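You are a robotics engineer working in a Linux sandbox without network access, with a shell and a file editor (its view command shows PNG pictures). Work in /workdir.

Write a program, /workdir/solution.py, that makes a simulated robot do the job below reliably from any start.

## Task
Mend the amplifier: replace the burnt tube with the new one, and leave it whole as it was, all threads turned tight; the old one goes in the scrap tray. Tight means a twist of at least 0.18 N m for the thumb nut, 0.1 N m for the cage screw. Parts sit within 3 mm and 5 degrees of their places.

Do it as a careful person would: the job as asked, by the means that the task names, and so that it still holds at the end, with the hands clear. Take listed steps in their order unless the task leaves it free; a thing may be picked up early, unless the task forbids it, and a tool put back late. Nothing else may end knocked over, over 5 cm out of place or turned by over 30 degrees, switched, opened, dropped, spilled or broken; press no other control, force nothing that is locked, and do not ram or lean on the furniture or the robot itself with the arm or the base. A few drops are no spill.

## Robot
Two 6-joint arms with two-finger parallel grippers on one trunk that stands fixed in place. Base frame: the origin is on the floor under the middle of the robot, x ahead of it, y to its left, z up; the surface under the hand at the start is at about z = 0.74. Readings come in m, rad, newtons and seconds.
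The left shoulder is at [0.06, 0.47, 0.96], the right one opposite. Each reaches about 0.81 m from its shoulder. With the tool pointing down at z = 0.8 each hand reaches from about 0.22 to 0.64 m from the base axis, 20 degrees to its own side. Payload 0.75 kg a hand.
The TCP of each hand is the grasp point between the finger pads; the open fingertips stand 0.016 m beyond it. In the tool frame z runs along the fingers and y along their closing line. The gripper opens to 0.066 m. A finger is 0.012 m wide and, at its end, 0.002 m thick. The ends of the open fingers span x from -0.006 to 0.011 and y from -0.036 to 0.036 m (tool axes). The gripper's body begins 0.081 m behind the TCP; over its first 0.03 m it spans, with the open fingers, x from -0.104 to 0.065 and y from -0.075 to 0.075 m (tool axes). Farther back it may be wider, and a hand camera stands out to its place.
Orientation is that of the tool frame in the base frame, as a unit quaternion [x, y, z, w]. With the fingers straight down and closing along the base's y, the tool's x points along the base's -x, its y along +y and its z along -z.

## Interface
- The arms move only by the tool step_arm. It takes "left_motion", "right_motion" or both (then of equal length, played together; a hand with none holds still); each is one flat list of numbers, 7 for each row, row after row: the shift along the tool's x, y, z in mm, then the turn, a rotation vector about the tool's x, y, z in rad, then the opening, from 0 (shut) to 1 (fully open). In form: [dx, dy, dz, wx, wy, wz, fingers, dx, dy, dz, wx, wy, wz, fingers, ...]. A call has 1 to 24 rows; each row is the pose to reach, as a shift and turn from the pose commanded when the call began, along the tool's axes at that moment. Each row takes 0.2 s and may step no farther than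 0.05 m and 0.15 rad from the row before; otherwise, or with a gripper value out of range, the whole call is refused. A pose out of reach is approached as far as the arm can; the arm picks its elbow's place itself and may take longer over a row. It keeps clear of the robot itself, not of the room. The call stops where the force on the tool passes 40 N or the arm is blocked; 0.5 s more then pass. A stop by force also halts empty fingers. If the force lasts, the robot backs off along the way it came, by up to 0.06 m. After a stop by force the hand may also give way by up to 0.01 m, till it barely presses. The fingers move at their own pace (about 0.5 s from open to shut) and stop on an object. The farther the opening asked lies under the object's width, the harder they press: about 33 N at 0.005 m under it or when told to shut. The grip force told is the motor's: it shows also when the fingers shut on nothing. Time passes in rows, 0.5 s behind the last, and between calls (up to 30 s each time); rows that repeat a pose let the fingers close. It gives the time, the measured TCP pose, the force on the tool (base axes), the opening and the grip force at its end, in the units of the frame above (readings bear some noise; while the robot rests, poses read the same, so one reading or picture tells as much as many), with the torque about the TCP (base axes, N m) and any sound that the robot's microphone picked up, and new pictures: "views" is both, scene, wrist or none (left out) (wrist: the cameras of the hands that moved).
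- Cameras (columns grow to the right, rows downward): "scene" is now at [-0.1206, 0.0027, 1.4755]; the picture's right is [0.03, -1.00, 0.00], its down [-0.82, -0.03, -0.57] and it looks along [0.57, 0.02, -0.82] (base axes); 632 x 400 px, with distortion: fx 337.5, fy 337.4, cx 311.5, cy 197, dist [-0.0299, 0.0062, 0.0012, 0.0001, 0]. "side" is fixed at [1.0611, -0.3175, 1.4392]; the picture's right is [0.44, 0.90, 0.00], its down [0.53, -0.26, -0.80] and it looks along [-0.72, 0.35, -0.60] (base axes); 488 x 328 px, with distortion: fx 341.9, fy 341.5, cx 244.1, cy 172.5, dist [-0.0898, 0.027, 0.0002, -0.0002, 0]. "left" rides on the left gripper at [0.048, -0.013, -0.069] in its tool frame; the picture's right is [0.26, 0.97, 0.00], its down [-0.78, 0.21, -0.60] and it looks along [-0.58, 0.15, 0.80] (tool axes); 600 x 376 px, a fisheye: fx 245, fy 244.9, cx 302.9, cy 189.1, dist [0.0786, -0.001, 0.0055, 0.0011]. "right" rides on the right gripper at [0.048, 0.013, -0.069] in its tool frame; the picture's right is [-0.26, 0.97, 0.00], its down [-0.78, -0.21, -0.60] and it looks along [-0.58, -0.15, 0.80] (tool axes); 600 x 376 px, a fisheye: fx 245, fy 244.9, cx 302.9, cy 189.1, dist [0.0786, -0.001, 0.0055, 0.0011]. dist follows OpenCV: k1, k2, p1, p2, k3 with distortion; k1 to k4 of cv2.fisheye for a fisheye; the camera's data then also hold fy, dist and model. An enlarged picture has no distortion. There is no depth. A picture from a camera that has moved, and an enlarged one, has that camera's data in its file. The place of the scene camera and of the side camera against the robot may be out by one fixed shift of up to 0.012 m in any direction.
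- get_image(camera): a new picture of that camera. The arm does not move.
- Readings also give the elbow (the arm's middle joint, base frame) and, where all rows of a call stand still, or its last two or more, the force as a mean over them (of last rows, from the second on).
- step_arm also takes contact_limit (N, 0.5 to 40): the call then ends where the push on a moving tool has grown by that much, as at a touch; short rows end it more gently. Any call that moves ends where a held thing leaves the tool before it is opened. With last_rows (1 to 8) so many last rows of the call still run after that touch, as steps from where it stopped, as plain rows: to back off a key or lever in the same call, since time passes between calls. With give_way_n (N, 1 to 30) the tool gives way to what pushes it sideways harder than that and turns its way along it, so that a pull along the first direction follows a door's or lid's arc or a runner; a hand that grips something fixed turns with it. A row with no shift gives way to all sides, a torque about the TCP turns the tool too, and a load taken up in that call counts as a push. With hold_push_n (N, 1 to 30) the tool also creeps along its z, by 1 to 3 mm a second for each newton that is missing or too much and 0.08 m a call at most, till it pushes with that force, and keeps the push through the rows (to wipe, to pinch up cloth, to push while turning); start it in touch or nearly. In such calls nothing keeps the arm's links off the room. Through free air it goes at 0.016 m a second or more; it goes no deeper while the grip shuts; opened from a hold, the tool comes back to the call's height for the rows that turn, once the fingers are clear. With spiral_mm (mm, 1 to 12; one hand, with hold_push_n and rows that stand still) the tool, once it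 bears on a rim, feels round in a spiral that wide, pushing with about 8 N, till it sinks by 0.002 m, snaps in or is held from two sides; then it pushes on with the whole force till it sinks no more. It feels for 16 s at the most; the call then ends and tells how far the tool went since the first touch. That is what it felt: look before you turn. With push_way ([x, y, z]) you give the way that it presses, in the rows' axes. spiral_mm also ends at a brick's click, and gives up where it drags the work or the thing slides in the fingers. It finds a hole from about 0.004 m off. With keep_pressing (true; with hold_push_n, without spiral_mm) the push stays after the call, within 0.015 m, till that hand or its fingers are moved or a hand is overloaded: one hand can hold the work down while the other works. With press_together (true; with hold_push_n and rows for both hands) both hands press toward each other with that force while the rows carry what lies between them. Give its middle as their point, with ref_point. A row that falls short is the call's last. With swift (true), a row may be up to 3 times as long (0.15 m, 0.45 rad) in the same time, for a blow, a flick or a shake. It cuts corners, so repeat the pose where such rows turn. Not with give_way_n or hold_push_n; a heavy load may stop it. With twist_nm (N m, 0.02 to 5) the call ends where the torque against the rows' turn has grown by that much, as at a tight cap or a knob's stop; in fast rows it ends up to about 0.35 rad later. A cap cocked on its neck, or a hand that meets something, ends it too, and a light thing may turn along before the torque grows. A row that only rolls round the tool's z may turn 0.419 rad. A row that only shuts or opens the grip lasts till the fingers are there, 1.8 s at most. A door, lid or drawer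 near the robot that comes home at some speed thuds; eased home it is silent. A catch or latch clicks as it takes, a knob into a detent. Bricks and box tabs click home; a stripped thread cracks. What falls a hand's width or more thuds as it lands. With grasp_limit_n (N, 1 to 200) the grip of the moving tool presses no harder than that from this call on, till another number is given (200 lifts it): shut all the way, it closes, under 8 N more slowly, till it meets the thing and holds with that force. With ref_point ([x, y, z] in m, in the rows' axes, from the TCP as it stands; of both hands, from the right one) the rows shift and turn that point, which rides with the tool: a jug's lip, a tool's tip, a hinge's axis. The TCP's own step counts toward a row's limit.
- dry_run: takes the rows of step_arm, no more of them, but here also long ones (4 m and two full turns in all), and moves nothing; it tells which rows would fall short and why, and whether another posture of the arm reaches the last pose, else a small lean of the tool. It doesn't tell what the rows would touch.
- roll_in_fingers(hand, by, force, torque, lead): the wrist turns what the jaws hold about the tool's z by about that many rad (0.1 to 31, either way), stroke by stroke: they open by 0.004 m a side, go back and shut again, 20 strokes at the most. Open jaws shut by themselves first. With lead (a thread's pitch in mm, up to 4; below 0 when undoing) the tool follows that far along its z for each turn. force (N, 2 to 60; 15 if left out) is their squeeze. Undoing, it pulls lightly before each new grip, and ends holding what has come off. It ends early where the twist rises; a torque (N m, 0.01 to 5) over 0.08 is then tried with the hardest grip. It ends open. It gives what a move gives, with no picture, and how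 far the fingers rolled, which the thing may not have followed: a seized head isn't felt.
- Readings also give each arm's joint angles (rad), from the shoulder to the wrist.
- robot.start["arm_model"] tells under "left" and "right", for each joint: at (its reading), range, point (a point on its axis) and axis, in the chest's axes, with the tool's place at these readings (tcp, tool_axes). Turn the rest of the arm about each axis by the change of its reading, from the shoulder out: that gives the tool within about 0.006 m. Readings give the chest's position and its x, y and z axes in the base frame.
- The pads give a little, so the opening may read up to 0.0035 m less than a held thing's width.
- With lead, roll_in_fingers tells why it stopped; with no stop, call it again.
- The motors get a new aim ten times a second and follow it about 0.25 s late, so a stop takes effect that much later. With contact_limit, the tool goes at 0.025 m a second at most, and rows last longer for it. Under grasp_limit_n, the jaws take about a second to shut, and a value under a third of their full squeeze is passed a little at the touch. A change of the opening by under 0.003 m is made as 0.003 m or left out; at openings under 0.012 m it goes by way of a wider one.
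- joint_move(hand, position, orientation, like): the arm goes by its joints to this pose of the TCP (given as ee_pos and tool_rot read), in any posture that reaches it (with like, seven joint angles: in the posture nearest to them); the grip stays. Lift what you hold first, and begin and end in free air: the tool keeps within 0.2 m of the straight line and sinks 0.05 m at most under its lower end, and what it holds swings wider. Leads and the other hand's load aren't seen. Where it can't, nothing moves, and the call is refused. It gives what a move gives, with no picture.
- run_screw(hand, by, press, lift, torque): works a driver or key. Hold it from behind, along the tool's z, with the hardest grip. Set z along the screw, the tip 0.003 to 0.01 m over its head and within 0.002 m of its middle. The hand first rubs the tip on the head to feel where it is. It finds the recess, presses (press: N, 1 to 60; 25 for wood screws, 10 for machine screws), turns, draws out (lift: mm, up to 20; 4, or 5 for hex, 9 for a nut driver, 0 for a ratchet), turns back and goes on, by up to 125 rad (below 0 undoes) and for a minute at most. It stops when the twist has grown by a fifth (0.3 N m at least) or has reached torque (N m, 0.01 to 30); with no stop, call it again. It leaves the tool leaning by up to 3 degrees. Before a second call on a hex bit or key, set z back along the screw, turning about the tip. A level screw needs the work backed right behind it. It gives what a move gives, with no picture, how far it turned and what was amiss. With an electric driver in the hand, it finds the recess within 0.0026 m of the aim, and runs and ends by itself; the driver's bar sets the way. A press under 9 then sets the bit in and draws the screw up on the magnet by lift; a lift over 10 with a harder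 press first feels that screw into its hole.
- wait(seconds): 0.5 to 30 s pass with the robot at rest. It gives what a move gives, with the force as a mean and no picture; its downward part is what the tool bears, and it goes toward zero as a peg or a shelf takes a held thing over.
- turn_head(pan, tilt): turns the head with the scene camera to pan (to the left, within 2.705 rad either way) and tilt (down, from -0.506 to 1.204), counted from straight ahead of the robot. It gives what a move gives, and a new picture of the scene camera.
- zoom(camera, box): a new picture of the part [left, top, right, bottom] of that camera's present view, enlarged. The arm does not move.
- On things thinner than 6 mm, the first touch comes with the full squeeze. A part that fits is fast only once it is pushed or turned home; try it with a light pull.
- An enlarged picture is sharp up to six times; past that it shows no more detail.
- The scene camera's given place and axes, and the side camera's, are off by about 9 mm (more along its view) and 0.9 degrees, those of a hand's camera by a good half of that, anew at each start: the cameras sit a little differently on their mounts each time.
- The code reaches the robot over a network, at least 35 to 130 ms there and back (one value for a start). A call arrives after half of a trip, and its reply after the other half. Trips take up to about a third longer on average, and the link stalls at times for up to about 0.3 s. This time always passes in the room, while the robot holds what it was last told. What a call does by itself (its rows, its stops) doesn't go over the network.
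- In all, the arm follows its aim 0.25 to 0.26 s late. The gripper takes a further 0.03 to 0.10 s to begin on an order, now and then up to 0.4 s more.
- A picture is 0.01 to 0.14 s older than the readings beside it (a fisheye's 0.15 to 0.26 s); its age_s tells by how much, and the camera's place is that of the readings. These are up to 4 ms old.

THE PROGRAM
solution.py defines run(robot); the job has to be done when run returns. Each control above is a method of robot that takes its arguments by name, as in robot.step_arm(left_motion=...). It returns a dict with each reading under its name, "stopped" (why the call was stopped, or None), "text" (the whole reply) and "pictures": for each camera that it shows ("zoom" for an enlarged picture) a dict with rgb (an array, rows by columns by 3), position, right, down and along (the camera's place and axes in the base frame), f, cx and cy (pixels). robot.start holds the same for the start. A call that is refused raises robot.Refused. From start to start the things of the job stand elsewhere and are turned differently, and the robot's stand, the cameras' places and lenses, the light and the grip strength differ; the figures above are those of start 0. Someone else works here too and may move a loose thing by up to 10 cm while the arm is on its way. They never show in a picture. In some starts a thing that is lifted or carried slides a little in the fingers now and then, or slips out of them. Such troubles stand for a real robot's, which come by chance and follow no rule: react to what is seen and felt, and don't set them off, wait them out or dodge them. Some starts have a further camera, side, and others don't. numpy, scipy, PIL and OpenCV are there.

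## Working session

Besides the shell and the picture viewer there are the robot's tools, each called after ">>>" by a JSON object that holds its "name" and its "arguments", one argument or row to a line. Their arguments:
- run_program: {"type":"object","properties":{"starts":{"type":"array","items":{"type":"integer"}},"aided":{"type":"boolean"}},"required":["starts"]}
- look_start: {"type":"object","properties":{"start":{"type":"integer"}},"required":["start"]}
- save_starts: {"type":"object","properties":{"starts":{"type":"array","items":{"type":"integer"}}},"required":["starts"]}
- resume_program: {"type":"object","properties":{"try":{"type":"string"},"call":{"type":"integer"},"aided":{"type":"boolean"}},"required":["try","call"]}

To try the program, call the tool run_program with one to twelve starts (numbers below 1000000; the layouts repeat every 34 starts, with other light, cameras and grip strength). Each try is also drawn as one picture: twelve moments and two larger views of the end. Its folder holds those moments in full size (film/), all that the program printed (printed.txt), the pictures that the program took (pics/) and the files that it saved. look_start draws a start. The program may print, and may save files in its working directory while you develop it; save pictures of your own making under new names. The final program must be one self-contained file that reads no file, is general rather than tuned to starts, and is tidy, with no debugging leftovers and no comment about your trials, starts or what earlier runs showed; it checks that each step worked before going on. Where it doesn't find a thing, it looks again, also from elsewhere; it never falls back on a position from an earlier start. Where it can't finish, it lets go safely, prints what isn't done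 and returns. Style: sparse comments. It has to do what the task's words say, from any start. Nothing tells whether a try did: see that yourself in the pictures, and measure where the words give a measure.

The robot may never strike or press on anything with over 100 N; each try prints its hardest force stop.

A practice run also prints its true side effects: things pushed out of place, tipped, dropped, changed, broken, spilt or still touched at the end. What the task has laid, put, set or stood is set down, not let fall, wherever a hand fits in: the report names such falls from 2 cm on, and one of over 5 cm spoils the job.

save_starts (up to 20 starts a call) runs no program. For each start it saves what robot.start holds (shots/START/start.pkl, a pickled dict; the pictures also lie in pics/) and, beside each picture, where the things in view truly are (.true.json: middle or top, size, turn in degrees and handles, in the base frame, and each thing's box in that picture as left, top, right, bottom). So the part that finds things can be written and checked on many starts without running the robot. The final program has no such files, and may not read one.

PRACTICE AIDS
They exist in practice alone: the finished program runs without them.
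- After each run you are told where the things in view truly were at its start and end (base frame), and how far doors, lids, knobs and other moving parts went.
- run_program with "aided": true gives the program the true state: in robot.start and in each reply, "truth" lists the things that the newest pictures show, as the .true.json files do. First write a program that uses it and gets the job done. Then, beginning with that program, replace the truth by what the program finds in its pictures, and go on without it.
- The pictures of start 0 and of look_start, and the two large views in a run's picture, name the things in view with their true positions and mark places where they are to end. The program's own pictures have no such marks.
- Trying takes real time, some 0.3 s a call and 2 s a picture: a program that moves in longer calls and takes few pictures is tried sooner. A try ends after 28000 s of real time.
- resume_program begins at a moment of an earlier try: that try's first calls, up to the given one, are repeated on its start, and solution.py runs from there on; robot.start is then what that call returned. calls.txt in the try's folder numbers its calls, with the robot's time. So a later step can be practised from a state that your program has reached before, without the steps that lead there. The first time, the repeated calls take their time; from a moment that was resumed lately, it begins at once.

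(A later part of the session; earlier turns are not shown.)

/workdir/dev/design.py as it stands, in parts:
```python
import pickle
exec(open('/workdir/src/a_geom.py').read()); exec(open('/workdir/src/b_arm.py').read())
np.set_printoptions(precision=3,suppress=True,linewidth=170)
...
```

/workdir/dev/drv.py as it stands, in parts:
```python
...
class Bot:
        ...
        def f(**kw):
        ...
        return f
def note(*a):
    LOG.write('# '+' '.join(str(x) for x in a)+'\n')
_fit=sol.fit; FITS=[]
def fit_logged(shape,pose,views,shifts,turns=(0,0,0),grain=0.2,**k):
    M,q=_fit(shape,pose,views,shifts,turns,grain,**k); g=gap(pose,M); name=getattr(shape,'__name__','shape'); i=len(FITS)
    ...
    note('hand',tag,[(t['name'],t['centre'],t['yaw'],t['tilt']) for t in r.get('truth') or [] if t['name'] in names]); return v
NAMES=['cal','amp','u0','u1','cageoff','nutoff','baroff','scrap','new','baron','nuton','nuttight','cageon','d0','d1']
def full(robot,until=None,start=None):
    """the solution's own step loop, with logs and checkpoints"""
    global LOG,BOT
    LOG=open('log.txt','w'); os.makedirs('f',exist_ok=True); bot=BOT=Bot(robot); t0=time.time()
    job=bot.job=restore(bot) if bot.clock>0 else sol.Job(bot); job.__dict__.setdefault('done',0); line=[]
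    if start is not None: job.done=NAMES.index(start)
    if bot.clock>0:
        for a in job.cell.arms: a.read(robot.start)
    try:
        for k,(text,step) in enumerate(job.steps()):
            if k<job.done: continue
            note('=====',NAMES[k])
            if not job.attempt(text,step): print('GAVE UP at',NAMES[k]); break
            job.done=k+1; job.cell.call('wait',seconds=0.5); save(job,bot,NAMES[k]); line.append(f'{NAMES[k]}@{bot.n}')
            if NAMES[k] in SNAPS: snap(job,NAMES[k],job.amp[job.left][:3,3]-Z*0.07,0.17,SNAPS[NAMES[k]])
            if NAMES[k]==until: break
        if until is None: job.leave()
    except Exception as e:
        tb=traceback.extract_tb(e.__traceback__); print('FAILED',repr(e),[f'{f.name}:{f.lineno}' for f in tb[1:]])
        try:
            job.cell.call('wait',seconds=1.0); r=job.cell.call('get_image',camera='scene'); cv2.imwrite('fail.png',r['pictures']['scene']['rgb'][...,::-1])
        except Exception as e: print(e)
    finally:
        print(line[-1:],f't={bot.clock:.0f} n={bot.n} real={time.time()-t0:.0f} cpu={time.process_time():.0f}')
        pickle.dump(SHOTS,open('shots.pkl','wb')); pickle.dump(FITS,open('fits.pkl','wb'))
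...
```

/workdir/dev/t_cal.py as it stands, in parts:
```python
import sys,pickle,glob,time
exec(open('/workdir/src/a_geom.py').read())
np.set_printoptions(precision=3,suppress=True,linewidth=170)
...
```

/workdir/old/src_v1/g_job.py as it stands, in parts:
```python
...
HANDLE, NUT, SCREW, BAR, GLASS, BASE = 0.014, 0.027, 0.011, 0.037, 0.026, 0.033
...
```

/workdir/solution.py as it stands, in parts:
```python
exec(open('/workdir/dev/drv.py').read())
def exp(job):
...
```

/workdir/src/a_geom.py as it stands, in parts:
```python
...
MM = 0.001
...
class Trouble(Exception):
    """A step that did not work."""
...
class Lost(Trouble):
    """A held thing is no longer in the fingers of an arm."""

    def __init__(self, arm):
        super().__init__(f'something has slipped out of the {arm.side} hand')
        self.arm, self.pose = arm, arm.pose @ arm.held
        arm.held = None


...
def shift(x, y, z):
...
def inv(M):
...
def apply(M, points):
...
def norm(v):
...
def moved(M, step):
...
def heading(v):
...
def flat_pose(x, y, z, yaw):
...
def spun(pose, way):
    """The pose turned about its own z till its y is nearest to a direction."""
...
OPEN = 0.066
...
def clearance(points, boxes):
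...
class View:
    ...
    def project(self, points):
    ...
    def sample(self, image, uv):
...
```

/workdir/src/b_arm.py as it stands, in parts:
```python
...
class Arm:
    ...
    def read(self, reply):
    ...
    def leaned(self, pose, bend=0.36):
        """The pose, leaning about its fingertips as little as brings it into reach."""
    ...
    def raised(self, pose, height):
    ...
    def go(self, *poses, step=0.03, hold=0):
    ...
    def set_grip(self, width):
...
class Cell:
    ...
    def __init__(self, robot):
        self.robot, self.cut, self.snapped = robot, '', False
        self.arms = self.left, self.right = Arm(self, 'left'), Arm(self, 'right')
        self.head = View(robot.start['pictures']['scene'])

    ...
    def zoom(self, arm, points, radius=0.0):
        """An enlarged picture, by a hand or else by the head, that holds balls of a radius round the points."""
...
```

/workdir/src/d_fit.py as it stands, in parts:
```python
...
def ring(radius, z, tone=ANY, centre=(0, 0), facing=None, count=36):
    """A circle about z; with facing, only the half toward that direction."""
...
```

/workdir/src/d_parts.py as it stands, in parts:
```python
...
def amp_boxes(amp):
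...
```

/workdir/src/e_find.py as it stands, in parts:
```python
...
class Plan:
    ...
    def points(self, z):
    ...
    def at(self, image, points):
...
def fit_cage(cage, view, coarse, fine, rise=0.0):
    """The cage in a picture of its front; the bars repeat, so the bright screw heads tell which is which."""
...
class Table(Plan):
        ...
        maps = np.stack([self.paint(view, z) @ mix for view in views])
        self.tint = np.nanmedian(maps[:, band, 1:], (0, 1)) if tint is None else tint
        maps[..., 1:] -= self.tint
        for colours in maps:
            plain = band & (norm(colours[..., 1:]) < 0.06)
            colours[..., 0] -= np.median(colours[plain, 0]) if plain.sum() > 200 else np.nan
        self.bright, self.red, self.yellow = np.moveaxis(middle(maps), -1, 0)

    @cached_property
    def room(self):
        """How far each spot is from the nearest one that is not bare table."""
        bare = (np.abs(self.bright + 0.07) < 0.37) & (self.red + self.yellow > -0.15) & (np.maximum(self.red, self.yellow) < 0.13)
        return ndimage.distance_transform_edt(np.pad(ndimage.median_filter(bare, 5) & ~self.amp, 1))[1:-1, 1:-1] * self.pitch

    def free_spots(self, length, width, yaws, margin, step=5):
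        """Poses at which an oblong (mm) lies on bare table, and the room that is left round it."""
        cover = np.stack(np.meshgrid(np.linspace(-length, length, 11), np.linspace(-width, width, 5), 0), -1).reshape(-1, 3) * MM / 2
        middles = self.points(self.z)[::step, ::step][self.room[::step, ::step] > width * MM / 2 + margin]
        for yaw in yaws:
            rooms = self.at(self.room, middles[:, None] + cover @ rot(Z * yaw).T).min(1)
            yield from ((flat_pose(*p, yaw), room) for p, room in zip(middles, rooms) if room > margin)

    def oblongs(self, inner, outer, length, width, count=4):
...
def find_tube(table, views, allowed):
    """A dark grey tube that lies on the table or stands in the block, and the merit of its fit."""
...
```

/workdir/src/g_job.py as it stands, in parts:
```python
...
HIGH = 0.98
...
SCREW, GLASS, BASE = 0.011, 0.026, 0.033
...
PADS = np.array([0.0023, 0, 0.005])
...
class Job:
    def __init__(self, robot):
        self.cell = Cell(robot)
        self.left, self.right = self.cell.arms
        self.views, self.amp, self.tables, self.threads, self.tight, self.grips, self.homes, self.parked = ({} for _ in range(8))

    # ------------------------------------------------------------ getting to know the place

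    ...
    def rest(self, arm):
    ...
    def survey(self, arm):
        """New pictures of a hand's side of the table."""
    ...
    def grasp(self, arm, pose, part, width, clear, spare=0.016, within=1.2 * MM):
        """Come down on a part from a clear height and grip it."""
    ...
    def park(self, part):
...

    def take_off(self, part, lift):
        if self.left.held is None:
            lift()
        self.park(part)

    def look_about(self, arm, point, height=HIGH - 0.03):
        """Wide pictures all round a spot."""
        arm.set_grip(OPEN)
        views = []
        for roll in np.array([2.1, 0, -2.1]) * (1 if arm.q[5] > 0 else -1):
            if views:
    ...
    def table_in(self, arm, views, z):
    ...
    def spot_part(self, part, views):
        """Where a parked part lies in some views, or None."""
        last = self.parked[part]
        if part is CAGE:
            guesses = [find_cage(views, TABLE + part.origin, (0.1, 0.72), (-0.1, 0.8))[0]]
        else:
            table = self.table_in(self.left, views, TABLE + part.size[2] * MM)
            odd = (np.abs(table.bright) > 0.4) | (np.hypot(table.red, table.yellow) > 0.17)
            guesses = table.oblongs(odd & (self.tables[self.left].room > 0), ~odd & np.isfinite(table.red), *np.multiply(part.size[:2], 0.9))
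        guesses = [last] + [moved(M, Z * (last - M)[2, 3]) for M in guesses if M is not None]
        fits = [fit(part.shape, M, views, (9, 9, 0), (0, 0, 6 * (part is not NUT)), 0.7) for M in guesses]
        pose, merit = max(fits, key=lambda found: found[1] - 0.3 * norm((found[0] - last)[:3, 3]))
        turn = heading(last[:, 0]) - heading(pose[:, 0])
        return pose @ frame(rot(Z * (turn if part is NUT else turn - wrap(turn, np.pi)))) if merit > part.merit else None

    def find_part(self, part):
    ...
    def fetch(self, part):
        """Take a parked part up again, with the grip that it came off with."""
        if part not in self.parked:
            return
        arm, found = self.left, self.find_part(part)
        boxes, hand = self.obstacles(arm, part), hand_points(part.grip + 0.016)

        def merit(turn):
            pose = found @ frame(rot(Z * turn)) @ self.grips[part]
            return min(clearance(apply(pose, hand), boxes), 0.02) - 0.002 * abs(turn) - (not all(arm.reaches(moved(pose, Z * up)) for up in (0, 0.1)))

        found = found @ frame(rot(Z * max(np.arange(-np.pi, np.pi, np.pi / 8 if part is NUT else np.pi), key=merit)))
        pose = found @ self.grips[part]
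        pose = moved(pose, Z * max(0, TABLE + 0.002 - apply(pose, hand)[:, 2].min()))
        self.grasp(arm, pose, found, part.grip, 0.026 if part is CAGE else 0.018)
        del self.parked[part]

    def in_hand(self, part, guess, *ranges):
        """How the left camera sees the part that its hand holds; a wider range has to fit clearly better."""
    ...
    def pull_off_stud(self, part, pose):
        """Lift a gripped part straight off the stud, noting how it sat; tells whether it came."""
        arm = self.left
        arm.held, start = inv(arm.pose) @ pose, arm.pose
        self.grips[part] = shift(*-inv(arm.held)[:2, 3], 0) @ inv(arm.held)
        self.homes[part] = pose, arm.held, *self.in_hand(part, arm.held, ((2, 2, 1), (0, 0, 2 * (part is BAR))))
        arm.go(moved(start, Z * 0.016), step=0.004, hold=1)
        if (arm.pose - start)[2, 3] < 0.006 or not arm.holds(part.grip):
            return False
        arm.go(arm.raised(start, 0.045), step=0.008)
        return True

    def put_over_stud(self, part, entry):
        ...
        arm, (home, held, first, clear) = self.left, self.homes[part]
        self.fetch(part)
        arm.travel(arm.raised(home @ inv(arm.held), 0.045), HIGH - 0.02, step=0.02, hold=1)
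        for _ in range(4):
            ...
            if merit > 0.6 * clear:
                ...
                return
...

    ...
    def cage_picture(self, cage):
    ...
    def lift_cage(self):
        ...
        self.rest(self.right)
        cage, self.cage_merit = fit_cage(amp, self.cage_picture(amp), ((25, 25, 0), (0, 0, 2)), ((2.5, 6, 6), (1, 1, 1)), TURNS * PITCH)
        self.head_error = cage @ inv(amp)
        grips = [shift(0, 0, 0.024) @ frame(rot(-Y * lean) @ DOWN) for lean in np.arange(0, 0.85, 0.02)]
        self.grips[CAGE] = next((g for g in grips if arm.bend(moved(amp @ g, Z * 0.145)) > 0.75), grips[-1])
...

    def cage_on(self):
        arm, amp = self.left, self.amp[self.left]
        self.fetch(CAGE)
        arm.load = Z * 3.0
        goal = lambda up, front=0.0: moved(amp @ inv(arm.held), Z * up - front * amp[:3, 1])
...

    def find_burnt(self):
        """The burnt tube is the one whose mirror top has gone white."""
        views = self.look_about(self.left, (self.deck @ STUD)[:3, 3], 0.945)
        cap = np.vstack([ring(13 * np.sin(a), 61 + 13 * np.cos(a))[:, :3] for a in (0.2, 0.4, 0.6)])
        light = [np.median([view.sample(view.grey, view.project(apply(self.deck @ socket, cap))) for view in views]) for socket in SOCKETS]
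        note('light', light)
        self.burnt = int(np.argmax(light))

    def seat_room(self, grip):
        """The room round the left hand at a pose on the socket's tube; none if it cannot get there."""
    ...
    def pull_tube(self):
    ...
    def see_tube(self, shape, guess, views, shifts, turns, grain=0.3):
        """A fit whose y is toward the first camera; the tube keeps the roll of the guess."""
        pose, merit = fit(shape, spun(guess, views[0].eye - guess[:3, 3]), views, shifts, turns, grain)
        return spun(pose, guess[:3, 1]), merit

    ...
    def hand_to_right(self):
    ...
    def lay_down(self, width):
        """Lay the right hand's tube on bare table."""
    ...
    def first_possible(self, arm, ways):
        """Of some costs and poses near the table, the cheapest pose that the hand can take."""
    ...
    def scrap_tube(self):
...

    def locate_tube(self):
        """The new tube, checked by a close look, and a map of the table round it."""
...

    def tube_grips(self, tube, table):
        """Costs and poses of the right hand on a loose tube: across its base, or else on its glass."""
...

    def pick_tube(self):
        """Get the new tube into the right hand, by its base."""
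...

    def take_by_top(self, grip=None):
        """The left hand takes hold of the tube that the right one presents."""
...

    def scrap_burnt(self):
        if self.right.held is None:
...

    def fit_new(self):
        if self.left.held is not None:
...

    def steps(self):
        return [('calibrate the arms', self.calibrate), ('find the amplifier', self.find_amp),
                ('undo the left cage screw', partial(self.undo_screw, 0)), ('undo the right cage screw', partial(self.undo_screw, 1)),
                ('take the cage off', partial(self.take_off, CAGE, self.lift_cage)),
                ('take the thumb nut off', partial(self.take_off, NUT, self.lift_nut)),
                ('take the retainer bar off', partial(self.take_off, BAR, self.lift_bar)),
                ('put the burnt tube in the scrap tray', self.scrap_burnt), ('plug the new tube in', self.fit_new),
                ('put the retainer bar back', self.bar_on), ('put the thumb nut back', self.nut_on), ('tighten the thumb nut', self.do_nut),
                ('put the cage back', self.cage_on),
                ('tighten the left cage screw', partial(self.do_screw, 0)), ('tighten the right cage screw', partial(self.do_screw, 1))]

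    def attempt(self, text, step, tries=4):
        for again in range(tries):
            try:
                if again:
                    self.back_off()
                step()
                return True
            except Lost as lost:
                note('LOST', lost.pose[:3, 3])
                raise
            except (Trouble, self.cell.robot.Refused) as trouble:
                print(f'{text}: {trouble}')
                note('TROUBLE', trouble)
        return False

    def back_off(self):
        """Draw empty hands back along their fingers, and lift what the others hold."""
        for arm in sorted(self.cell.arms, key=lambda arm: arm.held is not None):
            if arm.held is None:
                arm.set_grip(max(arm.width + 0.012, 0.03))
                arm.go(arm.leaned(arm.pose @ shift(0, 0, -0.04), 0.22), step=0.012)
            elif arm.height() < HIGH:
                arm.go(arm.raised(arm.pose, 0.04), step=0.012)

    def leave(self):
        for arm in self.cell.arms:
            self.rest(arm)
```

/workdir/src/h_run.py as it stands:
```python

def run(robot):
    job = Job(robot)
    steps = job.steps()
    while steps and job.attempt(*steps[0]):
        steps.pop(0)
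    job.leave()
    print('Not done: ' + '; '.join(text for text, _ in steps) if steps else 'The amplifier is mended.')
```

```bash
cd /workdir; cp -r src old/src_058; python - <<'E'
import re
def sub(f,a,b,n=1):
    s=open(f).read(); assert s.count(a)>=1,(f,a); assert n!=1 or s.count(a)==1,(f,a,s.count(a)); open(f,'w').write(s.replace(a,b))
g='src/g_job.py'
sub('src/a_geom.py',"        self.arm, self.pose = arm, arm.pose @ arm.held\n        arm.held = None\n","        arm.cell.fallen, arm.held = arm.pose @ arm.held, None\n")
sub('src/a_geom.py','"""A held thing is no longer in the fingers of an arm."""','"""A held thing is no longer in the fingers; the cell keeps where that happened."""')
sub('src/b_arm.py',"self.robot, self.cut, self.snapped = robot, '', False","self.robot, self.cut, self.snapped, self.fallen = robot, '', False, None")
sub(g,'''        pose, merit = fit(shape, spun(guess, views[0].eye - guess[:3, 3]), views, shifts, turns, grain)
        return''','''        start = spun(guess, views[0].eye - guess[:3, 3])
        # The discs inside the glass look like the rim of the base, so the search sets out from several heights.
        fits = [fit(shape, start @ shift(0, 0, up * MM), views, (*shifts[:2], 3), turns, grain) for up in np.arange(2 - shifts[2], shifts[2], 4)]
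        pose, merit = max(fits, key=lambda found: found[1] - 4 * abs((inv(start) @ found[0])[1, 3]))
        return''')
sub(g,'''        self.views, self.amp, self.tables, self.threads, self.tight, self.grips, self.homes, self.parked = ({} for _ in range(8))
''','''        self.views, self.amp, self.tables, self.threads, self.tight, self.grips, self.homes, self.parked = ({} for _ in range(8))
        self.deck = self.burnt = self.part = self.head_error = self.cage_merit = None
''')
sub(g,'''    def take_off(self, part, lift):
        if self.left.held is None:
            lift()
        self.park(part)

    def look_about(self, arm, point, height=HIGH - 0.03):
        """Wide pictures all round a spot."""
        arm.set_grip(OPEN)
        views = []
''','''    def on_table(self, part):
        """Whether a part lies on the table; one that has slipped out may be back at its place instead."""
        fallen = self.cell.fallen
        if fallen is not None:
            self.parked[part] = flat_pose(*fallen[:2, 3], TABLE + part.origin, heading(fallen[:, 0]))
            try:
                self.find_part(part)
                self.cell.fallen = None
            except Trouble:
                del self.parked[part]
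        return part in self.parked

    def lift(self, part):
        {CAGE: self.lift_cage, NUT: self.lift_nut, BAR: self.lift_bar}[part]()

    def take_off(self, part):
        self.part = part
        if self.left.held is None:
            if self.on_table(part):
                return
            self.lift(part)
        self.park(part)

    def obtain(self, part):
        self.part = part
        if self.left.held is None:
            (self.fetch if self.on_table(part) else self.lift)(part)

    def look_about(self, arm, point, height):
        """Wide pictures all round a spot."""
        arm.set_grip(OPEN)
        if clearance(np.r_[point[:2], STRAP][None], amp_boxes(self.amp[arm])) < 0.1:
            height = max(height, 0.945)
        views = []
''')
sub(g,'''for M in guesses]
        pose, merit = max(fits, key=lambda found: found[1] - 0.3 * norm((found[0] - last)[:3, 3]))
''','''
                for M in guesses if clearance(M[None, :3, 3], amp_boxes(self.amp[self.left])) > 0.01]
        pose, merit = max(fits, key=lambda found: found[1] - 0.3 * norm((found[0] - last)[:3, 3]), default=(last, 0.0))
''')
sub(g,"0.7) \n","0.7)\n")
sub(g,'''        if part not in self.parked:
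            return
        arm, found''','''        arm, found''')
sub(g,'''        arm.held, start = inv(arm.pose) @ pose, arm.pose
        self.grips[part] = shift(*-inv(arm.held)[:2, 3], 0) @ inv(arm.held)
        self.homes[part] = pose, arm.held, *self.in_hand(part, arm.held, ((2, 2, 1), (0, 0, 2 * (part is BAR))))
''','''        arm.held, start = inv(arm.pose) @ pose, arm.pose
        if self.cell.fallen is None:
            self.grips[part] = shift(*-inv(arm.held)[:2, 3], 0) @ inv(arm.held)
            self.homes[part] = pose, arm.held, *self.in_hand(part, arm.held, ((2, 2, 1), (0, 0, 2 * (part is BAR))))
''')
sub(g,"        self.fetch(part)\n        arm.travel","        self.obtain(part)\n        arm.travel")
sub(g,"        self.fetch(CAGE)\n","        self.obtain(CAGE)\n")
sub(g,'''        cage, self.cage_merit = fit_cage(amp, self.cage_picture(amp), ((25, 25, 0), (0, 0, 2)), ((2.5, 6, 6), (1, 1, 1)), TURNS * PITCH)
        self.head_error = cage @ inv(amp)
''','''        if self.head_error is None:
            cage, self.cage_merit = fit_cage(amp, self.cage_picture(amp), ((25, 25, 0), (0, 0, 2)), ((2.5, 6, 6), (1, 1, 1)), TURNS * PITCH)
            self.head_error = cage @ inv(amp)
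''')
sub(g,'''        views = self.look_about(self.left, (self.deck @ STUD)[:3, 3], 0.945)
''','''        views = self.look_about(self.left, (self.deck @ STUD)[:3, 3], 0.945)
''')
sub(g,"        self.burnt = int(np.argmax(light))\n","        self.burnt, self.part = int(np.argmax(light)), None\n")
s=open(g).read()
a=s.index("    def locate_tube(self):"); b=s.index("    def tube_grips(")
s=s[:a]+'''    def locate_tube(self, views, skip):
        """A loose tube, checked by a close look, and a map of the table round it; skip tells where not to look in a map."""
        arm, refuted = self.right, []
        xy = self.tables[arm].xy
        for attempt in range(8):
            allowed = np.all([norm(xy - arm.chain.points[1, :2]) < 0.68] + [norm(xy - spot) > 0.03 for spot in refuted], 0)
            table = self.table_in(arm, views, TABLE + 0.015)
            guess = find_tube(table, views, allowed & ~skip(table))[0]
            for _ in range(2 * (guess is not None)):
                spot = apply(guess, Z * 0.03)
                close = self.look_about(arm, spot, 0.93)
                table = self.table_in(arm, close, TABLE + 0.015)
                guess, merit = find_tube(table, close, allowed & ~skip(table) & (norm(xy - spot[:2]) < 0.14))
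                note('close', merit)
                if guess is None:
                    break
                if norm((apply(guess, Z * 0.03) - spot)[:2]) < 0.04:
                    sharp = [self.cell.zoom(arm, apply(guess, Z * 0.03), 0.055)]
                    if fit(tube_shape, guess, sharp, (2, 2, 2), (2, 2, 0), 0.3)[1] > 0.36:
                        return guess, table
                    refuted.append(spot[:2])
                    break
            if attempt % 2:
                views, refuted = self.survey(arm), refuted if attempt < 5 else []
        raise Trouble('the tube is not in sight')

'''+s[b:]
a=s.index("    def pick_tube(self):"); b=s.index("    def take_by_top(")
s=s[:a]+'''    def take_up(self, tube, table):
        """Lift a loose tube with the right hand; tells whether that holds it by its base."""
        arm = self.right
        pose = self.first_possible(arm, self.tube_grips(tube, table))
        width = BASE if apply(inv(tube) @ pose, PADS)[2] < 0.025 else GLASS
        note('grip', width, np.degrees(pose[:2, 2]).round(1), (inv(tube) @ pose)[:3].round(3).tolist())
        self.grasp(arm, pose, tube, width, 0.034, 0.012, 1.5 * MM)
        arm.go(moved(arm.pose, Z * 0.03), step=0.008, hold=1)
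        return width == BASE

    def last_views(self):
        """Pictures in which to look for a loose tube first."""
        self.rest(self.left)
        return self.views[self.right] if self.cell.fallen is None else self.look_about(self.right, self.cell.fallen[:3, 3], 0.96)

    def pick_tube(self):
        """Get the new tube into the right hand, by its base."""
        views = self.last_views()
        for _ in range(3):
            if self.take_up(*self.locate_tube(views, lambda table: table.tray)):
                return
            self.lay_down(GLASS)
            views = self.look_about(self.right, self.right.pose[:3, 3], 0.95)
        raise Trouble('the base of the new tube is out of reach')

'''+s[b:]
a=s.index("    def scrap_burnt(self):"); b=s.index("    def fit_new(")
s=s[:a]+'''    def in_socket(self):
        socket = self.deck @ SOCKETS[self.burnt]
        return fit(tube_shape, socket, self.look_about(self.left, socket[:3, 3], 0.945), (3, 3, 9), (5, 5, 0), 0.5)[1] > 0.25

    def scrap_burnt(self):
        arm = self.right
        if arm.held is None and self.left.held is None:
            if self.cell.fallen is None or self.in_socket():
                self.pull_tube()
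            else:
                views = self.views[arm]
                new = find_tube(self.table_in(arm, views, TABLE + 0.015), views, True)[0]
                tube, table = self.locate_tube(self.last_views(), lambda table: norm(table.xy - apply(new, Z * 0.03)[:2]) < 0.025)
                if table.at(table.tray * 1.0, apply(tube, Z * 0.03)[None])[0] > 0.5:
                    return
                self.take_up(tube, table)
        if self.left.held is not None:
            self.hand_to_right()
        self.scrap_tube()

'''+s[b:]
a=s.index("    def steps(self):")
s=s[:a]+'''    def steps(self):
        return [('calibrate the arms', self.calibrate), ('find the amplifier', self.find_amp),
                ('undo the left cage screw', partial(self.undo_screw, 0)), ('undo the right cage screw', partial(self.undo_screw, 1)),
                *[(f'take the {part.name} off', partial(self.take_off, part)) for part in (CAGE, NUT, BAR)],
                ('tell which tube is burnt', self.find_burnt), ('put the burnt tube in the scrap tray', self.scrap_burnt),
                ('plug the new tube in', self.fit_new), ('put the retainer bar back', self.bar_on),
                ('put the thumb nut back', self.nut_on), ('tighten the thumb nut', self.do_nut), ('put the cage back', self.cage_on),
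                ('tighten the left cage screw', partial(self.do_screw, 0)), ('tighten the right cage screw', partial(self.do_screw, 1))]

    def attempt(self, text, step, tries=5):
        self.cell.fallen = None
        for again in range(tries):
            try:
                if again:
                    self.back_off()
                step()
                return True
            except Exception as trouble:
                print(f'{text}: {trouble}')
                note('TROUBLE', trouble)
        return False

    def back_off(self):
        """Draw empty hands back along their fingers, and lift what the others hold."""
        for arm in sorted(self.cell.arms, key=lambda arm: arm.held is not None):
            if arm.held is None and arm.height() < 1.04:
                arm.set_grip(max(arm.width + 0.012, 0.03))
                arm.go(arm.leaned(arm.pose @ shift(0, 0, -0.04), 0.22), step=0.012)
            elif arm.height() < HIGH:
                arm.go(arm.raised(arm.pose, 0.04), step=0.012)

    def empty_hands(self):
        if self.left.held is not None:
            self.park(self.part) if self.part else self.hand_to_right()
        if self.right.held is not None:
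            self.lay_down(BASE)

    def clear_hands(self):
        for arm in self.cell.arms:
            self.rest(arm)
'''
open(g,'w').write(s)
sub('src/e_find.py','''    @cached_property
    def room(self):''','''    @cached_property
    def tray(self):
        """The yellow tray with what lies in it."""
        return ndimage.binary_closing(ndimage.binary_opening(self.yellow > 0.4), np.ones((3, 3)), 8)

    @cached_property
    def room(self):''')
open('src/h_run.py','w').write('''

def run(robot):
    job = Job(robot)
    steps = job.steps()
    while steps and job.attempt(*steps[0]):
        steps.pop(0)
    if steps:
        job.attempt('draw back', job.back_off, 1)
        job.attempt('set down what the hands hold', job.empty_hands)
    job.attempt('clear the hands', job.clear_hands)
    print('Not done: ' + '; '.join(text for text, _ in steps) if steps else 'The amplifier is mended.')
''')
sub('dev/drv.py',"'baroff','scrap'","'baroff','which','scrap'")
sub('dev/drv.py',"if until is None: job.leave()","if until is None: job.attempt('empty',job.empty_hands); job.attempt('clear',job.clear_hands)")
sub('dev/drv.py',"job.__dict__.setdefault('done',0); line=[]","job.__dict__.setdefault('done',0); line=[]\n    if 'part' not in job.__dict__:\n        job.part=None; job.cell.fallen=None; job.done+=job.done>7\n        for k in ('head_error','deck','burnt'): job.__dict__.setdefault(k,None)")
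sub('dev/drv.py',"def note(*a):\n","def note(*a):\n    if a[0]=='TROUBLE':\n        tb=traceback.extract_tb(a[1].__traceback__); a=(*a,type(a[1]).__name__,[f'{f.name}:{f.lineno}' for f in tb[1:]]); print('   at call',BOT.n,a[2:])\n")
E
cat > build.py <<'E'
import glob,re,sys
s=''.join(open(f).read() for f in sorted(glob.glob('/workdir/src/[a-y]_*.py')))
s=''.join(l for l in s.splitlines(True) if not l.strip().startswith('note('))
assert 'note(' not in s
out=sys.argv[1] if len(sys.argv)>1 else '/workdir/solution.py'
open(out,'w').write(s); compile(s,out,'exec'); print(out,len(s.splitlines()),'lines')
E
python build.py /tmp/s.py; python -m pyflakes /tmp/s.py 2>&1 | head; sed -n '/def spot_part/,/def find_part/p' src/g_job.py; grep -n "wait" runs/054_start123/calls.txt | tail -4; tail -5 runs/054_start123/log.txt
```

```text
/tmp/s.py 2019 lines
python3.13: No module named pyflakes
    def spot_part(self, part, views):
        """Where a parked part lies in some views, or None."""
        last = self.parked[part]
        if part is CAGE:
            guesses = [find_cage(views, TABLE + part.origin, (0.1, 0.72), (-0.1, 0.8))[0]]
        else:
            table = self.table_in(self.left, views, TABLE + part.size[2] * MM)
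            odd = (np.abs(table.bright) > 0.4) | (np.hypot(table.red, table.yellow) > 0.17)
            guesses = table.oblongs(odd & (self.tables[self.left].room > 0), ~odd & np.isfinite(table.red), *np.multiply(part.size[:2], 0.9))
        guesses = [last] + [moved(M, Z * (last - M)[2, 3]) for M in guesses if M is not None]
        fits = [fit(part.shape, M, views, (9, 9, 0), (0, 0, 6 * (part is not NUT)), 0.7)
                for M in guesses if clearance(M[None, :3, 3], amp_boxes(self.amp[self.left])) > 0.01]
        pose, merit = max(fits, key=lambda found: found[1] - 0.3 * norm((found[0] - last)[:3, 3]), default=(last, 0.0))
        turn = heading(last[:, 0]) - heading(pose[:, 0])
        return pose @ frame(rot(Z * (turn if part is NUT else turn - wrap(turn, np.pi)))) if merit > part.merit else None

    def find_part(self, part):
290:290 605.7 s wait
356:356 734.2 s wait
388:388 794.0 s wait
403:403 823.2 s wait
401 819.5 l set_grip<grasp<fetch n=1 tip=[279.9 301.  741.3] tilt=[-0.3  0. ] q6=-0.895 bend=2.18 w=25.2 sq=33 F=[ 2.9 -3.3  7.3] 
402 821.6 l go<travel<put_over_stud n=24 tip=[279.5 302.9 831.6] tilt=[-0.4 -0.1] q6=-0.909 bend=2.14 w=0.0 sq=20 F=[-3.8  0.7  0.2] stopped in row 5 (left hand): the held thing left the tool; the commanded pose is now the measured one
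# LOST [0.2795 0.3024 0.8304]
403 823.2 wait  
404 823.2 get_image  
```

```bash
cd /workdir; grep -h "# light" runs/054_*/log.txt; ls runs/054_start123; sed -n 396,404p runs/054_start123/calls.txt | cut -c1-200; cat runs/054_start123/printed.txt | tail -5
```

```text
# light [np.float32(230.09473), np.float32(77.29297)]
# light [np.float32(234.78125), np.float32(75.74365)]
# light [np.float32(238.57666), np.float32(80.6543)]
# light [np.float32(239.07031), np.float32(77.615234)]
# light [np.float32(254.04834), np.float32(94.96484)]
calls.txt
ck_192.9_u0.pkl
ck_324.9_u1.pkl
ck_367.6_cageoff.pkl
ck_485.3_nutoff.pkl
ck_515.7_baroff.pkl
ck_605.7_scrap.pkl
ck_734.2_new.pkl
ck_78.8_cal.pkl
ck_794.0_baron.pkl
ck_82.0_amp.pkl
f
fail.png
film
film.png
fits.pkl
log.txt
pics
printed.txt
s
shots.pkl
solution.py
396 806.3 s step_arm
397 812.0 s step_arm
398 814.6 s step_arm
399 816.5 s step_arm
400 817.9 s step_arm
401 819.5 s step_arm
402 821.6 s step_arm
403 823.2 s wait
404 823.4 s get_image
FAILED Lost('something has slipped out of the left hand') ['attempt:727', 'nut_on:372', 'put_over_stud:274', 'travel:284', 'go:273', 'drive:353', 'play:347']
['baron@388'] t=823 n=404 real=817 cpu=36
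```

```bash
cd /workdir; python - <<'E'
g='src/g_job.py'; s=open(g).read()
a=s.index("    def find_burnt(self):"); b=s.index("    def seat_room(")
s=s[:a]+'''    def tube_tops(self):
        """How light it is at the top of each socket's tube."""
        views = self.look_about(self.left, (self.deck @ STUD)[:3, 3], 0.945)
        cap = np.vstack([ring(13 * np.sin(a), 61 + 13 * np.cos(a))[:, :3] for a in (0.2, 0.4, 0.6)])
        return [np.median([view.sample(view.grey, view.project(apply(self.deck @ socket, cap))) for view in views]) for socket in SOCKETS]

    def find_burnt(self):
        """The burnt tube is the one whose mirror top has gone white."""
        light = self.tube_tops()
        note('light', light)
        self.burnt, self.white, self.part = int(np.argmax(light)), max(light), None

'''+s[b:]
a=s.index("    def in_socket(self):"); b=s.index("    def scrap_burnt(")
s=s[:a]+s[b:]
s=s.replace("or self.in_socket():","or self.tube_tops()[self.burnt] > 0.8 * self.white:")
s=s.replace("self.deck = self.burnt = self.part","self.deck = self.burnt = self.white = self.part")
open(g,'w').write(s)
E
cat > solution.py <<'E'
exec(open('/workdir/dev/drv.py').read())
def run(robot): full(robot)
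E
python build.py /tmp/s.py; free -m; tail -2 /tmp/mon.txt
```

```text
/tmp/s.py 2019 lines
               total        used        free      shared  buff/cache   available
Mem:            3984         356        3561          13         300        3628
Swap:              0           0           0
00:43:47 320 3664 14/0.5
00:44:47 339 3645 14/0.5
```

>>> {"name": "run_program", "arguments": {
  "starts": [103,106,113,117,123,68,147,141],
  "aided": true
}}

```text
start 103: the program ran to its end; ended at 499 s after 267 calls; force stops 10, the hardest at 40 N; side effects: none; picture: runs/059_start103/film.png
truly, at the start (base frame, m): tube retainer bar middle [0.359, -0.016, 0.879], turned -90.0 degrees; tube cage middle [0.359, -0.04, 0.873], turned -90.0 degrees; rectifier tube middle [0.359, -0.106, 0.838], turned -90.0 degrees; tube middle [0.359, -0.052, 0.842], turned -90.0 degrees; tube middle [0.321, -0.388, 0.755], turned -48.0 degrees; thumb nut middle [0.359, -0.016, 0.893], turned -90.0 degrees; cage screw middle [0.359, 0.068, 0.916], turned -90.0 degrees; cage screw middle [0.359, -0.148, 0.916], turned -90.0 degrees; burnt tube middle [0.359, 0.02, 0.842], turned -90.0 degrees; scrap top [0.442, -0.354, 0.744], turned -88.0 degrees; tube power amplifier middle [0.395, -0.04, 0.829], turned -90.0 degrees; cross screwdriver middle [0.432, -0.232, 0.755], turned 10.0 degrees; scrap tray middle [0.442, -0.354, 0.756], turned -88.0 degrees; leaflet middle [0.673, 0.041, 0.873], turned -99.0 degrees
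truly, at the end (base frame, m): tube retainer bar middle [0.359, -0.016, 0.879], turned -90.0 degrees; tube cage middle [0.475, 0.347, 0.817], turned 0.0 degrees; rectifier tube middle [0.359, -0.106, 0.838], turned -90.0 degrees; tube middle [0.359, -0.052, 0.842], turned -90.0 degrees; tube middle [0.321, -0.388, 0.755], turned -48.0 degrees; thumb nut middle [0.359, -0.016, 0.894], turned -118.0 degrees; cage screw middle [0.368, 0.346, 0.86], turned 139.0 degrees; burnt tube middle [0.359, 0.02, 0.842], turned -90.0 degrees; scrap top [0.442, -0.354, 0.744], turned -88.0 degrees; scrap tray middle [0.442, -0.354, 0.756], turned -88.0 degrees; cross screwdriver middle [0.432, -0.232, 0.755], turned 10.0 degrees; tube power amplifier middle [0.395, -0.04, 0.829], turned -90.0 degrees
take the thumb nut off: stopped in row 4 (left hand): the force on the tool passed its limit at 40 N (the readings are from after the stop)
   at call 193 ('Blocked', ['take_off:206', 'lift:199', 'lift_nut:385', 'hover:237', 'place_logged:37', 'place:228', 'drive:366'])
take the thumb nut off: stopped in row 6 (left hand): the force on the tool passed its limit at 40 N (the readings are from after the stop)
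   at call 209 ('Blocked', ['take_off:206', 'lift:199', 'lift_nut:386', 'undo:77', 'turn:65', 'take:52', 'place_logged:37', 'place:228', 'drive:366'])
take the thumb nut off: stopped in row 15 (left hand): the force on the tool passed its limit at 40 N (the readings are from after the stop)
   at call 229 ('Blocked', ['take_off:206', 'lift:199', 'lift_nut:386', 'undo:77', 'turn:65', 'take:52', 'place_logged:37', 'place:228', 'drive:366'])
take the thumb nut off: stopped in row 3 (left hand): the force on the tool passed its limit at 40 N (the readings are from after the stop)
   at call 246 ('Blocked', ['take_off:206', 'lift:199', 'lift_nut:386', 'undo:77', 'turn:65', 'take:52', 'place_logged:37', 'place:228', 'drive:366'])
take the thumb nut off: stopped in row 4 (left hand): the force on the tool passed its limit at 40 N (the readings are from after the stop)
   at call 263 ('Blocked', ['take_off:206', 'lift:199', 'lift_nut:386', 'undo:77', 'turn:65', 'take:52', 'place_logged:37', 'place:228', 'drive:366'])
GAVE UP at nutoff
['cageoff@183'] t=499 n=267 real=501 cpu=22

start 106: the program ran to its end; ended at 1276 s after 710 calls; force stops 0; side effects: none; picture: runs/059_start106/film.png
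truly, at the start (base frame, m): tube retainer bar middle [0.336, 0.172, 0.879], turned -45.0 degrees; tube cage middle [0.353, 0.155, 0.873], turned -45.0 degrees; rectifier tube middle [0.4, 0.108, 0.838], turned -45.0 degrees; tube middle [0.361, 0.146, 0.842], turned -45.0 degrees; tube middle [0.339, 0.005, 0.755], turned 88.0 degrees; thumb nut middle [0.336, 0.172, 0.893], turned -45.0 degrees; cage screw middle [0.276, 0.231, 0.916], turned -45.0 degrees; cage screw middle [0.429, 0.078, 0.916], turned -45.0 degrees; burnt tube middle [0.31, 0.197, 0.842], turned -45.0 degrees; scrap top [0.609, -0.059, 0.744], turned -55.0 degrees; tube power amplifier middle [0.378, 0.18, 0.829], turned -45.0 degrees; leaflet middle [0.655, 0.282, 0.873], turned -35.0 degrees; cross screwdriver middle [0.525, 0.034, 0.755], turned 48.0 degrees
truly, at the end (base frame, m): tube retainer bar middle [0.336, 0.172, 0.879], turned -45.0 degrees; tube cage middle [0.353, 0.155, 0.873], turned -45.0 degrees; rectifier tube middle [0.399, 0.108, 0.838], turned -45.0 degrees; tube middle [0.361, 0.146, 0.842], turned -45.0 degrees; tube middle [0.31, 0.197, 0.842], turned -46.0 degrees; thumb nut middle [0.336, 0.172, 0.893], turned -132.0 degrees; cage screw middle [0.276, 0.231, 0.916], turned 70.0 degrees; cage screw middle [0.429, 0.078, 0.916], turned 72.0 degrees; burnt tube middle [0.597, -0.073, 0.759], turned 87.0 degrees; scrap top [0.609, -0.059, 0.744], turned -55.0 degrees; tube power amplifier middle [0.378, 0.18, 0.829], turned -45.0 degrees; leaflet middle [0.667, 0.286, 0.873], turned -39.0 degrees
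put the thumb nut back: the fingers did not get hold
   at call 423 ('Trouble', ['nut_on:395', 'put_over_stud:299', 'obtain:212', 'fetch:272', 'grasp:168'])
['d1@707'] t=1276 n=710 real=1246 cpu=41

start 113: the program ran to its end; ended at 1372 s after 727 calls; force stops 0; side effects: none; picture: runs/059_start113/film.png
truly, at the start (base frame, m): tube retainer bar middle [0.409, -0.016, 0.879], turned -90.0 degrees; tube cage middle [0.409, -0.04, 0.873], turned -90.0 degrees; rectifier tube middle [0.409, -0.106, 0.838], turned -90.0 degrees; tube middle [0.409, -0.052, 0.842], turned -90.0 degrees; tube middle [0.284, -0.078, 0.755], turned 104.0 degrees; thumb nut middle [0.409, -0.016, 0.893], turned -90.0 degrees; cage screw middle [0.409, 0.068, 0.916], turned -90.0 degrees; cage screw middle [0.409, -0.148, 0.916], turned -90.0 degrees; burnt tube middle [0.409, 0.02, 0.842], turned -90.0 degrees; scrap top [0.414, -0.411, 0.744], turned -58.0 degrees; tube power amplifier middle [0.445, -0.04, 0.829], turned -90.0 degrees; cross screwdriver middle [0.46, -0.255, 0.755], turned 0.0 degrees
truly, at the end (base frame, m): tube retainer bar middle [0.409, -0.015, 0.879], turned -93.0 degrees; tube cage middle [0.409, -0.04, 0.873], turned -90.0 degrees; rectifier tube middle [0.409, -0.106, 0.838], turned -90.0 degrees; tube middle [0.409, -0.052, 0.843], turned -90.0 degrees; tube middle [0.409, 0.02, 0.842], turned -90.0 degrees; thumb nut middle [0.409, -0.016, 0.893], turned -13.0 degrees; cage screw middle [0.409, 0.068, 0.916], turned 39.0 degrees; cage screw middle [0.409, -0.148, 0.916], turned 42.0 degrees; burnt tube middle [0.409, -0.407, 0.759], turned 146.0 degrees; scrap top [0.414, -0.411, 0.744], turned -58.0 degrees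; scrap tray middle [0.414, -0.411, 0.756], turned -58.0 degrees; cross screwdriver middle [0.46, -0.255, 0.755], turned 0.0 degrees
['d1@723'] t=1372 n=727 real=1351 cpu=41

start 117: the program ran to its end; ended at 1419 s after 781 calls; force stops 0; side effects: none; picture: runs/059_start117/film.png
truly, at the start (base frame, m): tube retainer bar middle [0.459, 0.134, 0.879], turned -90.0 degrees; tube cage middle [0.459, 0.11, 0.873], turned -90.0 degrees; rectifier tube middle [0.459, 0.044, 0.838], turned -90.0 degrees; tube middle [0.459, 0.098, 0.842], turned -90.0 degrees; tube middle [0.34, -0.2, 0.789], turned -90.0 degrees; thumb nut middle [0.459, 0.134, 0.893], turned -90.0 degrees; cage screw middle [0.459, 0.002, 0.916], turned -90.0 degrees; burnt tube middle [0.459, 0.17, 0.842], turned -90.0 degrees; scrap top [0.524, -0.257, 0.744], turned -147.0 degrees; cross screwdriver middle [0.516, -0.078, 0.755], turned -6.0 degrees; tube power amplifier middle [0.495, 0.11, 0.829], turned -90.0 degrees; scrap tray middle [0.524, -0.257, 0.756], turned -147.0 degrees
truly, at the end (base frame, m): tube retainer bar middle [0.459, 0.134, 0.879], turned -90.0 degrees; tube cage middle [0.459, 0.11, 0.873], turned -90.0 degrees; rectifier tube middle [0.459, 0.044, 0.838], turned -90.0 degrees; tube middle [0.459, 0.098, 0.842], turned -90.0 degrees; tube middle [0.459, 0.17, 0.842], turned -91.0 degrees; thumb nut middle [0.459, 0.134, 0.893], turned -3.0 degrees; cage screw middle [0.459, 0.002, 0.916], turned 36.0 degrees; burnt tube middle [0.524, -0.254, 0.759], turned 54.0 degrees; scrap top [0.524, -0.257, 0.744], turned -147.0 degrees; scrap tray middle [0.524, -0.257, 0.756], turned -147.0 degrees; tube power amplifier middle [0.495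, 0.11, 0.829], turned -90.0 degrees
['d1@778'] t=1419 n=781 real=1480 cpu=47

start 123: the program ran to its end; ended at 1443 s after 781 calls; force stops 0; side effects: none; picture: runs/059_start123/film.png
truly, at the start (base frame, m): tube retainer bar middle [0.359, 0.084, 0.879], turned -90.0 degrees; tube cage middle [0.359, 0.06, 0.873], turned -90.0 degrees; rectifier tube middle [0.359, -0.006, 0.838], turned -90.0 degrees; tube middle [0.359, 0.048, 0.842], turned -90.0 degrees; tube middle [0.298, -0.224, 0.758], turned -5.0 degrees; thumb nut middle [0.359, 0.084, 0.893], turned -90.0 degrees; cage screw middle [0.359, 0.168, 0.916], turned -90.0 degrees; cage screw middle [0.359, -0.048, 0.916], turned -90.0 degrees; burnt tube middle [0.359, 0.12, 0.842], turned -90.0 degrees; scrap top [0.416, -0.297, 0.744], turned -94.0 degrees; tube power amplifier middle [0.395, 0.06, 0.829], turned -90.0 degrees; cross screwdriver middle [0.471, -0.171, 0.755], turned 18.0 degrees; scrap tray middle [0.416, -0.297, 0.756], turned -94.0 degrees
truly, at the end (base frame, m): tube retainer bar middle [0.36, 0.083, 0.879], turned -89.0 degrees; tube cage middle [0.359, 0.06, 0.873], turned -90.0 degrees; rectifier tube middle [0.359, -0.006, 0.838], turned -90.0 degrees; tube middle [0.359, 0.048, 0.842], turned -90.0 degrees; tube middle [0.359, 0.12, 0.842], turned -96.0 degrees; thumb nut middle [0.359, 0.084, 0.893], turned -35.0 degrees; cage screw middle [0.351, -0.036, 0.923], turned 91.0 degrees; burnt tube middle [0.409, -0.305, 0.759], turned -117.0 degrees; scrap top [0.416, -0.297, 0.744], turned -94.0 degrees; scrap tray middle [0.416, -0.297, 0.756], turned -94.0 degrees; cross screwdriver middle [0.471, -0.171, 0.755], turned 18.0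 degrees; medium diffuser block middle [0.53, -0.585, 0.778], turned 95.0 degrees; tube power amplifier middle [0.395, 0.06, 0.829], turned -90.0 degrees
put the retainer bar back: something has slipped out of the left hand
   at call 406 ('Lost', ['bar_on:416', 'put_over_stud:300', 'travel:295', 'go:277', 'drive:364', 'play:358'])
put the cage back: something has slipped out of the left hand
   at call 552 ('Lost', ['cage_on:357', 'go:277', 'drive:364', 'play:358'])
put the cage back: something has slipped out of the left hand
   at call 577 ('Lost', ['cage_on:357', 'go:277', 'drive:364', 'play:358'])
tighten the right cage screw: a cage screw is not in sight
   at call 735 ('Trouble', ['do_screw:115', 'thread_of:103'])
tighten the right cage screw: a cage screw is not in sight
   at call 746 ('Trouble', ['do_screw:115', 'thread_of:103'])
tighten the right cage screw: a cage screw is not in sight
   at call 757 ('Trouble', ['do_screw:115', 'thread_of:103'])
tighten the right cage screw: a cage screw is not in sight
   at call 768 ('Trouble', ['do_screw:115', 'thread_of:103'])
tighten the right cage screw: a cage screw is not in sight
   at call 779 ('Trouble', ['do_screw:115', 'thread_of:103'])
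GAVE UP at d1
['d0@727'] t=1443 n=781 real=1321 cpu=44

start 68: the program ran to its end; ended at 1251 s after 684 calls; force stops 0; side effects: none; picture: runs/059_start68/film.png
truly, at the start (base frame, m): tube retainer bar middle [0.409, 0.134, 0.879], turned -90.0 degrees; tube cage middle [0.409, 0.11, 0.873], turned -90.0 degrees; rectifier tube middle [0.409, 0.044, 0.838], turned -90.0 degrees; tube middle [0.409, 0.098, 0.842], turned -90.0 degrees; tube middle [0.317, -0.064, 0.755], turned 11.0 degrees; thumb nut middle [0.409, 0.134, 0.893], turned -90.0 degrees; cage screw middle [0.409, 0.218, 0.916], turned -90.0 degrees; cage screw middle [0.409, 0.002, 0.916], turned -90.0 degrees; burnt tube middle [0.409, 0.17, 0.842], turned -90.0 degrees; scrap top [0.47, -0.274, 0.744], turned -108.0 degrees; tube power amplifier middle [0.445, 0.11, 0.829], turned -90.0 degrees; cross screwdriver middle [0.497, -0.129, 0.755], turned -6.0 degrees; scrap tray middle [0.47, -0.274, 0.756], turned -108.0 degrees; leaflet middle [0.702, 0.244, 0.873], turned -76.0 degrees
truly, at the end (base frame, m): tube retainer bar middle [0.409, 0.134, 0.879], turned -88.0 degrees; tube cage middle [0.409, 0.111, 0.873], turned -90.0 degrees; rectifier tube middle [0.409, 0.044, 0.838], turned -90.0 degrees; tube middle [0.409, 0.098, 0.842], turned -90.0 degrees; tube middle [0.409, 0.17, 0.842], turned -86.0 degrees; thumb nut middle [0.409, 0.134, 0.893], turned -5.0 degrees; cage screw middle [0.409, 0.218, 0.916], turned 26.0 degrees; cage screw middle [0.409, 0.002, 0.916], turned 30.0 degrees; burnt tube middle [0.465, -0.276, 0.76], turned 142.0 degrees; scrap top [0.47, -0.274, 0.744], turned -108.0 degrees; scrap tray middle [0.47, -0.274,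 0.756], turned -108.0 degrees; tube power amplifier middle [0.445, 0.11, 0.829], turned -90.0 degrees; medium diffuser block middle [0.58, -0.535, 0.778], turned 95.0 degrees; cross screwdriver middle [0.497, -0.129, 0.755], turned -6.0 degrees
['d1@681'] t=1251 n=684 real=1257 cpu=39

start 147: the program ran to its end; ended at 1250 s after 689 calls; force stops 2, the hardest at 40 N; side effects: none; picture: runs/059_start147/film.png
truly, at the start (base frame, m): tube retainer bar middle [0.409, -0.016, 0.879], turned -90.0 degrees; tube cage middle [0.409, -0.04, 0.873], turned -90.0 degrees; rectifier tube middle [0.409, -0.106, 0.838], turned -90.0 degrees; tube middle [0.409, -0.052, 0.842], turned -90.0 degrees; tube middle [0.284, -0.078, 0.755], turned 104.0 degrees; thumb nut middle [0.409, -0.016, 0.893], turned -90.0 degrees; cage screw middle [0.409, 0.068, 0.916], turned -90.0 degrees; cage screw middle [0.409, -0.148, 0.916], turned -90.0 degrees; burnt tube middle [0.409, 0.02, 0.842], turned -90.0 degrees; scrap top [0.414, -0.411, 0.744], turned -58.0 degrees; cross screwdriver middle [0.46, -0.255, 0.755], turned 0.0 degrees; scrap tray middle [0.414, -0.411, 0.756], turned -58.0 degrees; tube power amplifier middle [0.445, -0.04, 0.829], turned -90.0 degrees
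truly, at the end (base frame, m): tube retainer bar middle [0.41, -0.016, 0.879], turned -89.0 degrees; tube cage middle [0.409, -0.04, 0.873], turned -90.0 degrees; rectifier tube middle [0.409, -0.106, 0.838], turned -90.0 degrees; tube middle [0.408, -0.052, 0.842], turned -90.0 degrees; tube middle [0.409, 0.02, 0.842], turned -90.0 degrees; thumb nut middle [0.409, -0.016, 0.893], turned -64.0 degrees; cage screw middle [0.409, 0.068, 0.916], turned 37.0 degrees; cage screw middle [0.409, -0.148, 0.916], turned 22.0 degrees; burnt tube middle [0.399, -0.394, 0.76], turned 131.0 degrees; scrap top [0.414, -0.411, 0.744], turned -58.0 degrees; scrap tray middle [0.414, -0.411, 0.756], turned -58.0 degrees; cross screwdriver middle [0.46, -0.255, 0.755], turned 0.0 degrees
['d1@685'] t=1250 n=689 real=1294 cpu=41

start 141: the program ran to its end; ended at 1530 s after 837 calls; force stops 1, the hardest at 50 N; side effects: none; picture: runs/059_start141/film.png
truly, at the start (base frame, m): tube retainer bar middle [0.359, 0.084, 0.879], turned -90.0 degrees; tube cage middle [0.359, 0.06, 0.873], turned -90.0 degrees; rectifier tube middle [0.359, -0.006, 0.838], turned -90.0 degrees; tube middle [0.359, 0.048, 0.842], turned -90.0 degrees; tube middle [0.297, -0.267, 0.758], turned -8.0 degrees; thumb nut middle [0.359, 0.084, 0.893], turned -90.0 degrees; cage screw middle [0.359, 0.168, 0.916], turned -90.0 degrees; cage screw middle [0.359, -0.048, 0.916], turned -90.0 degrees; burnt tube middle [0.359, 0.12, 0.842], turned -90.0 degrees; scrap top [0.44, -0.265, 0.744], turned -108.0 degrees; cross screwdriver middle [0.453, -0.147, 0.755], turned -3.0 degrees; tube power amplifier middle [0.395, 0.06, 0.829], turned -90.0 degrees; scrap tray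 middle [0.44, -0.265, 0.756], turned -108.0 degrees
truly, at the end (base frame, m): tube retainer bar middle [0.36, 0.084, 0.879], turned -90.0 degrees; tube cage middle [0.359, 0.06, 0.873], turned -90.0 degrees; rectifier tube middle [0.359, -0.006, 0.838], turned -90.0 degrees; tube middle [0.359, 0.048, 0.842], turned -90.0 degrees; tube middle [0.359, 0.12, 0.842], turned -90.0 degrees; thumb nut middle [0.359, 0.084, 0.893], turned -14.0 degrees; cage screw middle [0.359, 0.168, 0.916], turned 35.0 degrees; cage screw middle [0.359, -0.048, 0.916], turned 22.0 degrees; burnt tube middle [0.437, -0.272, 0.76], turned -118.0 degrees; scrap top [0.44, -0.265, 0.744], turned -108.0 degrees; scrap tray middle [0.44, -0.265, 0.756], turned -108.0 degrees; cross screwdriver middle [0.453, -0.147, 0.755], turned -3.0 degrees; medium diffuser block middle [0.53, -0.585, 0.778], turned 95.0 degrees; tube power amplifier middle [0.395, 0.06, 0.829], turned -90.0 degrees
['d1@834'] t=1530 n=837 real=1597 cpu=40
```

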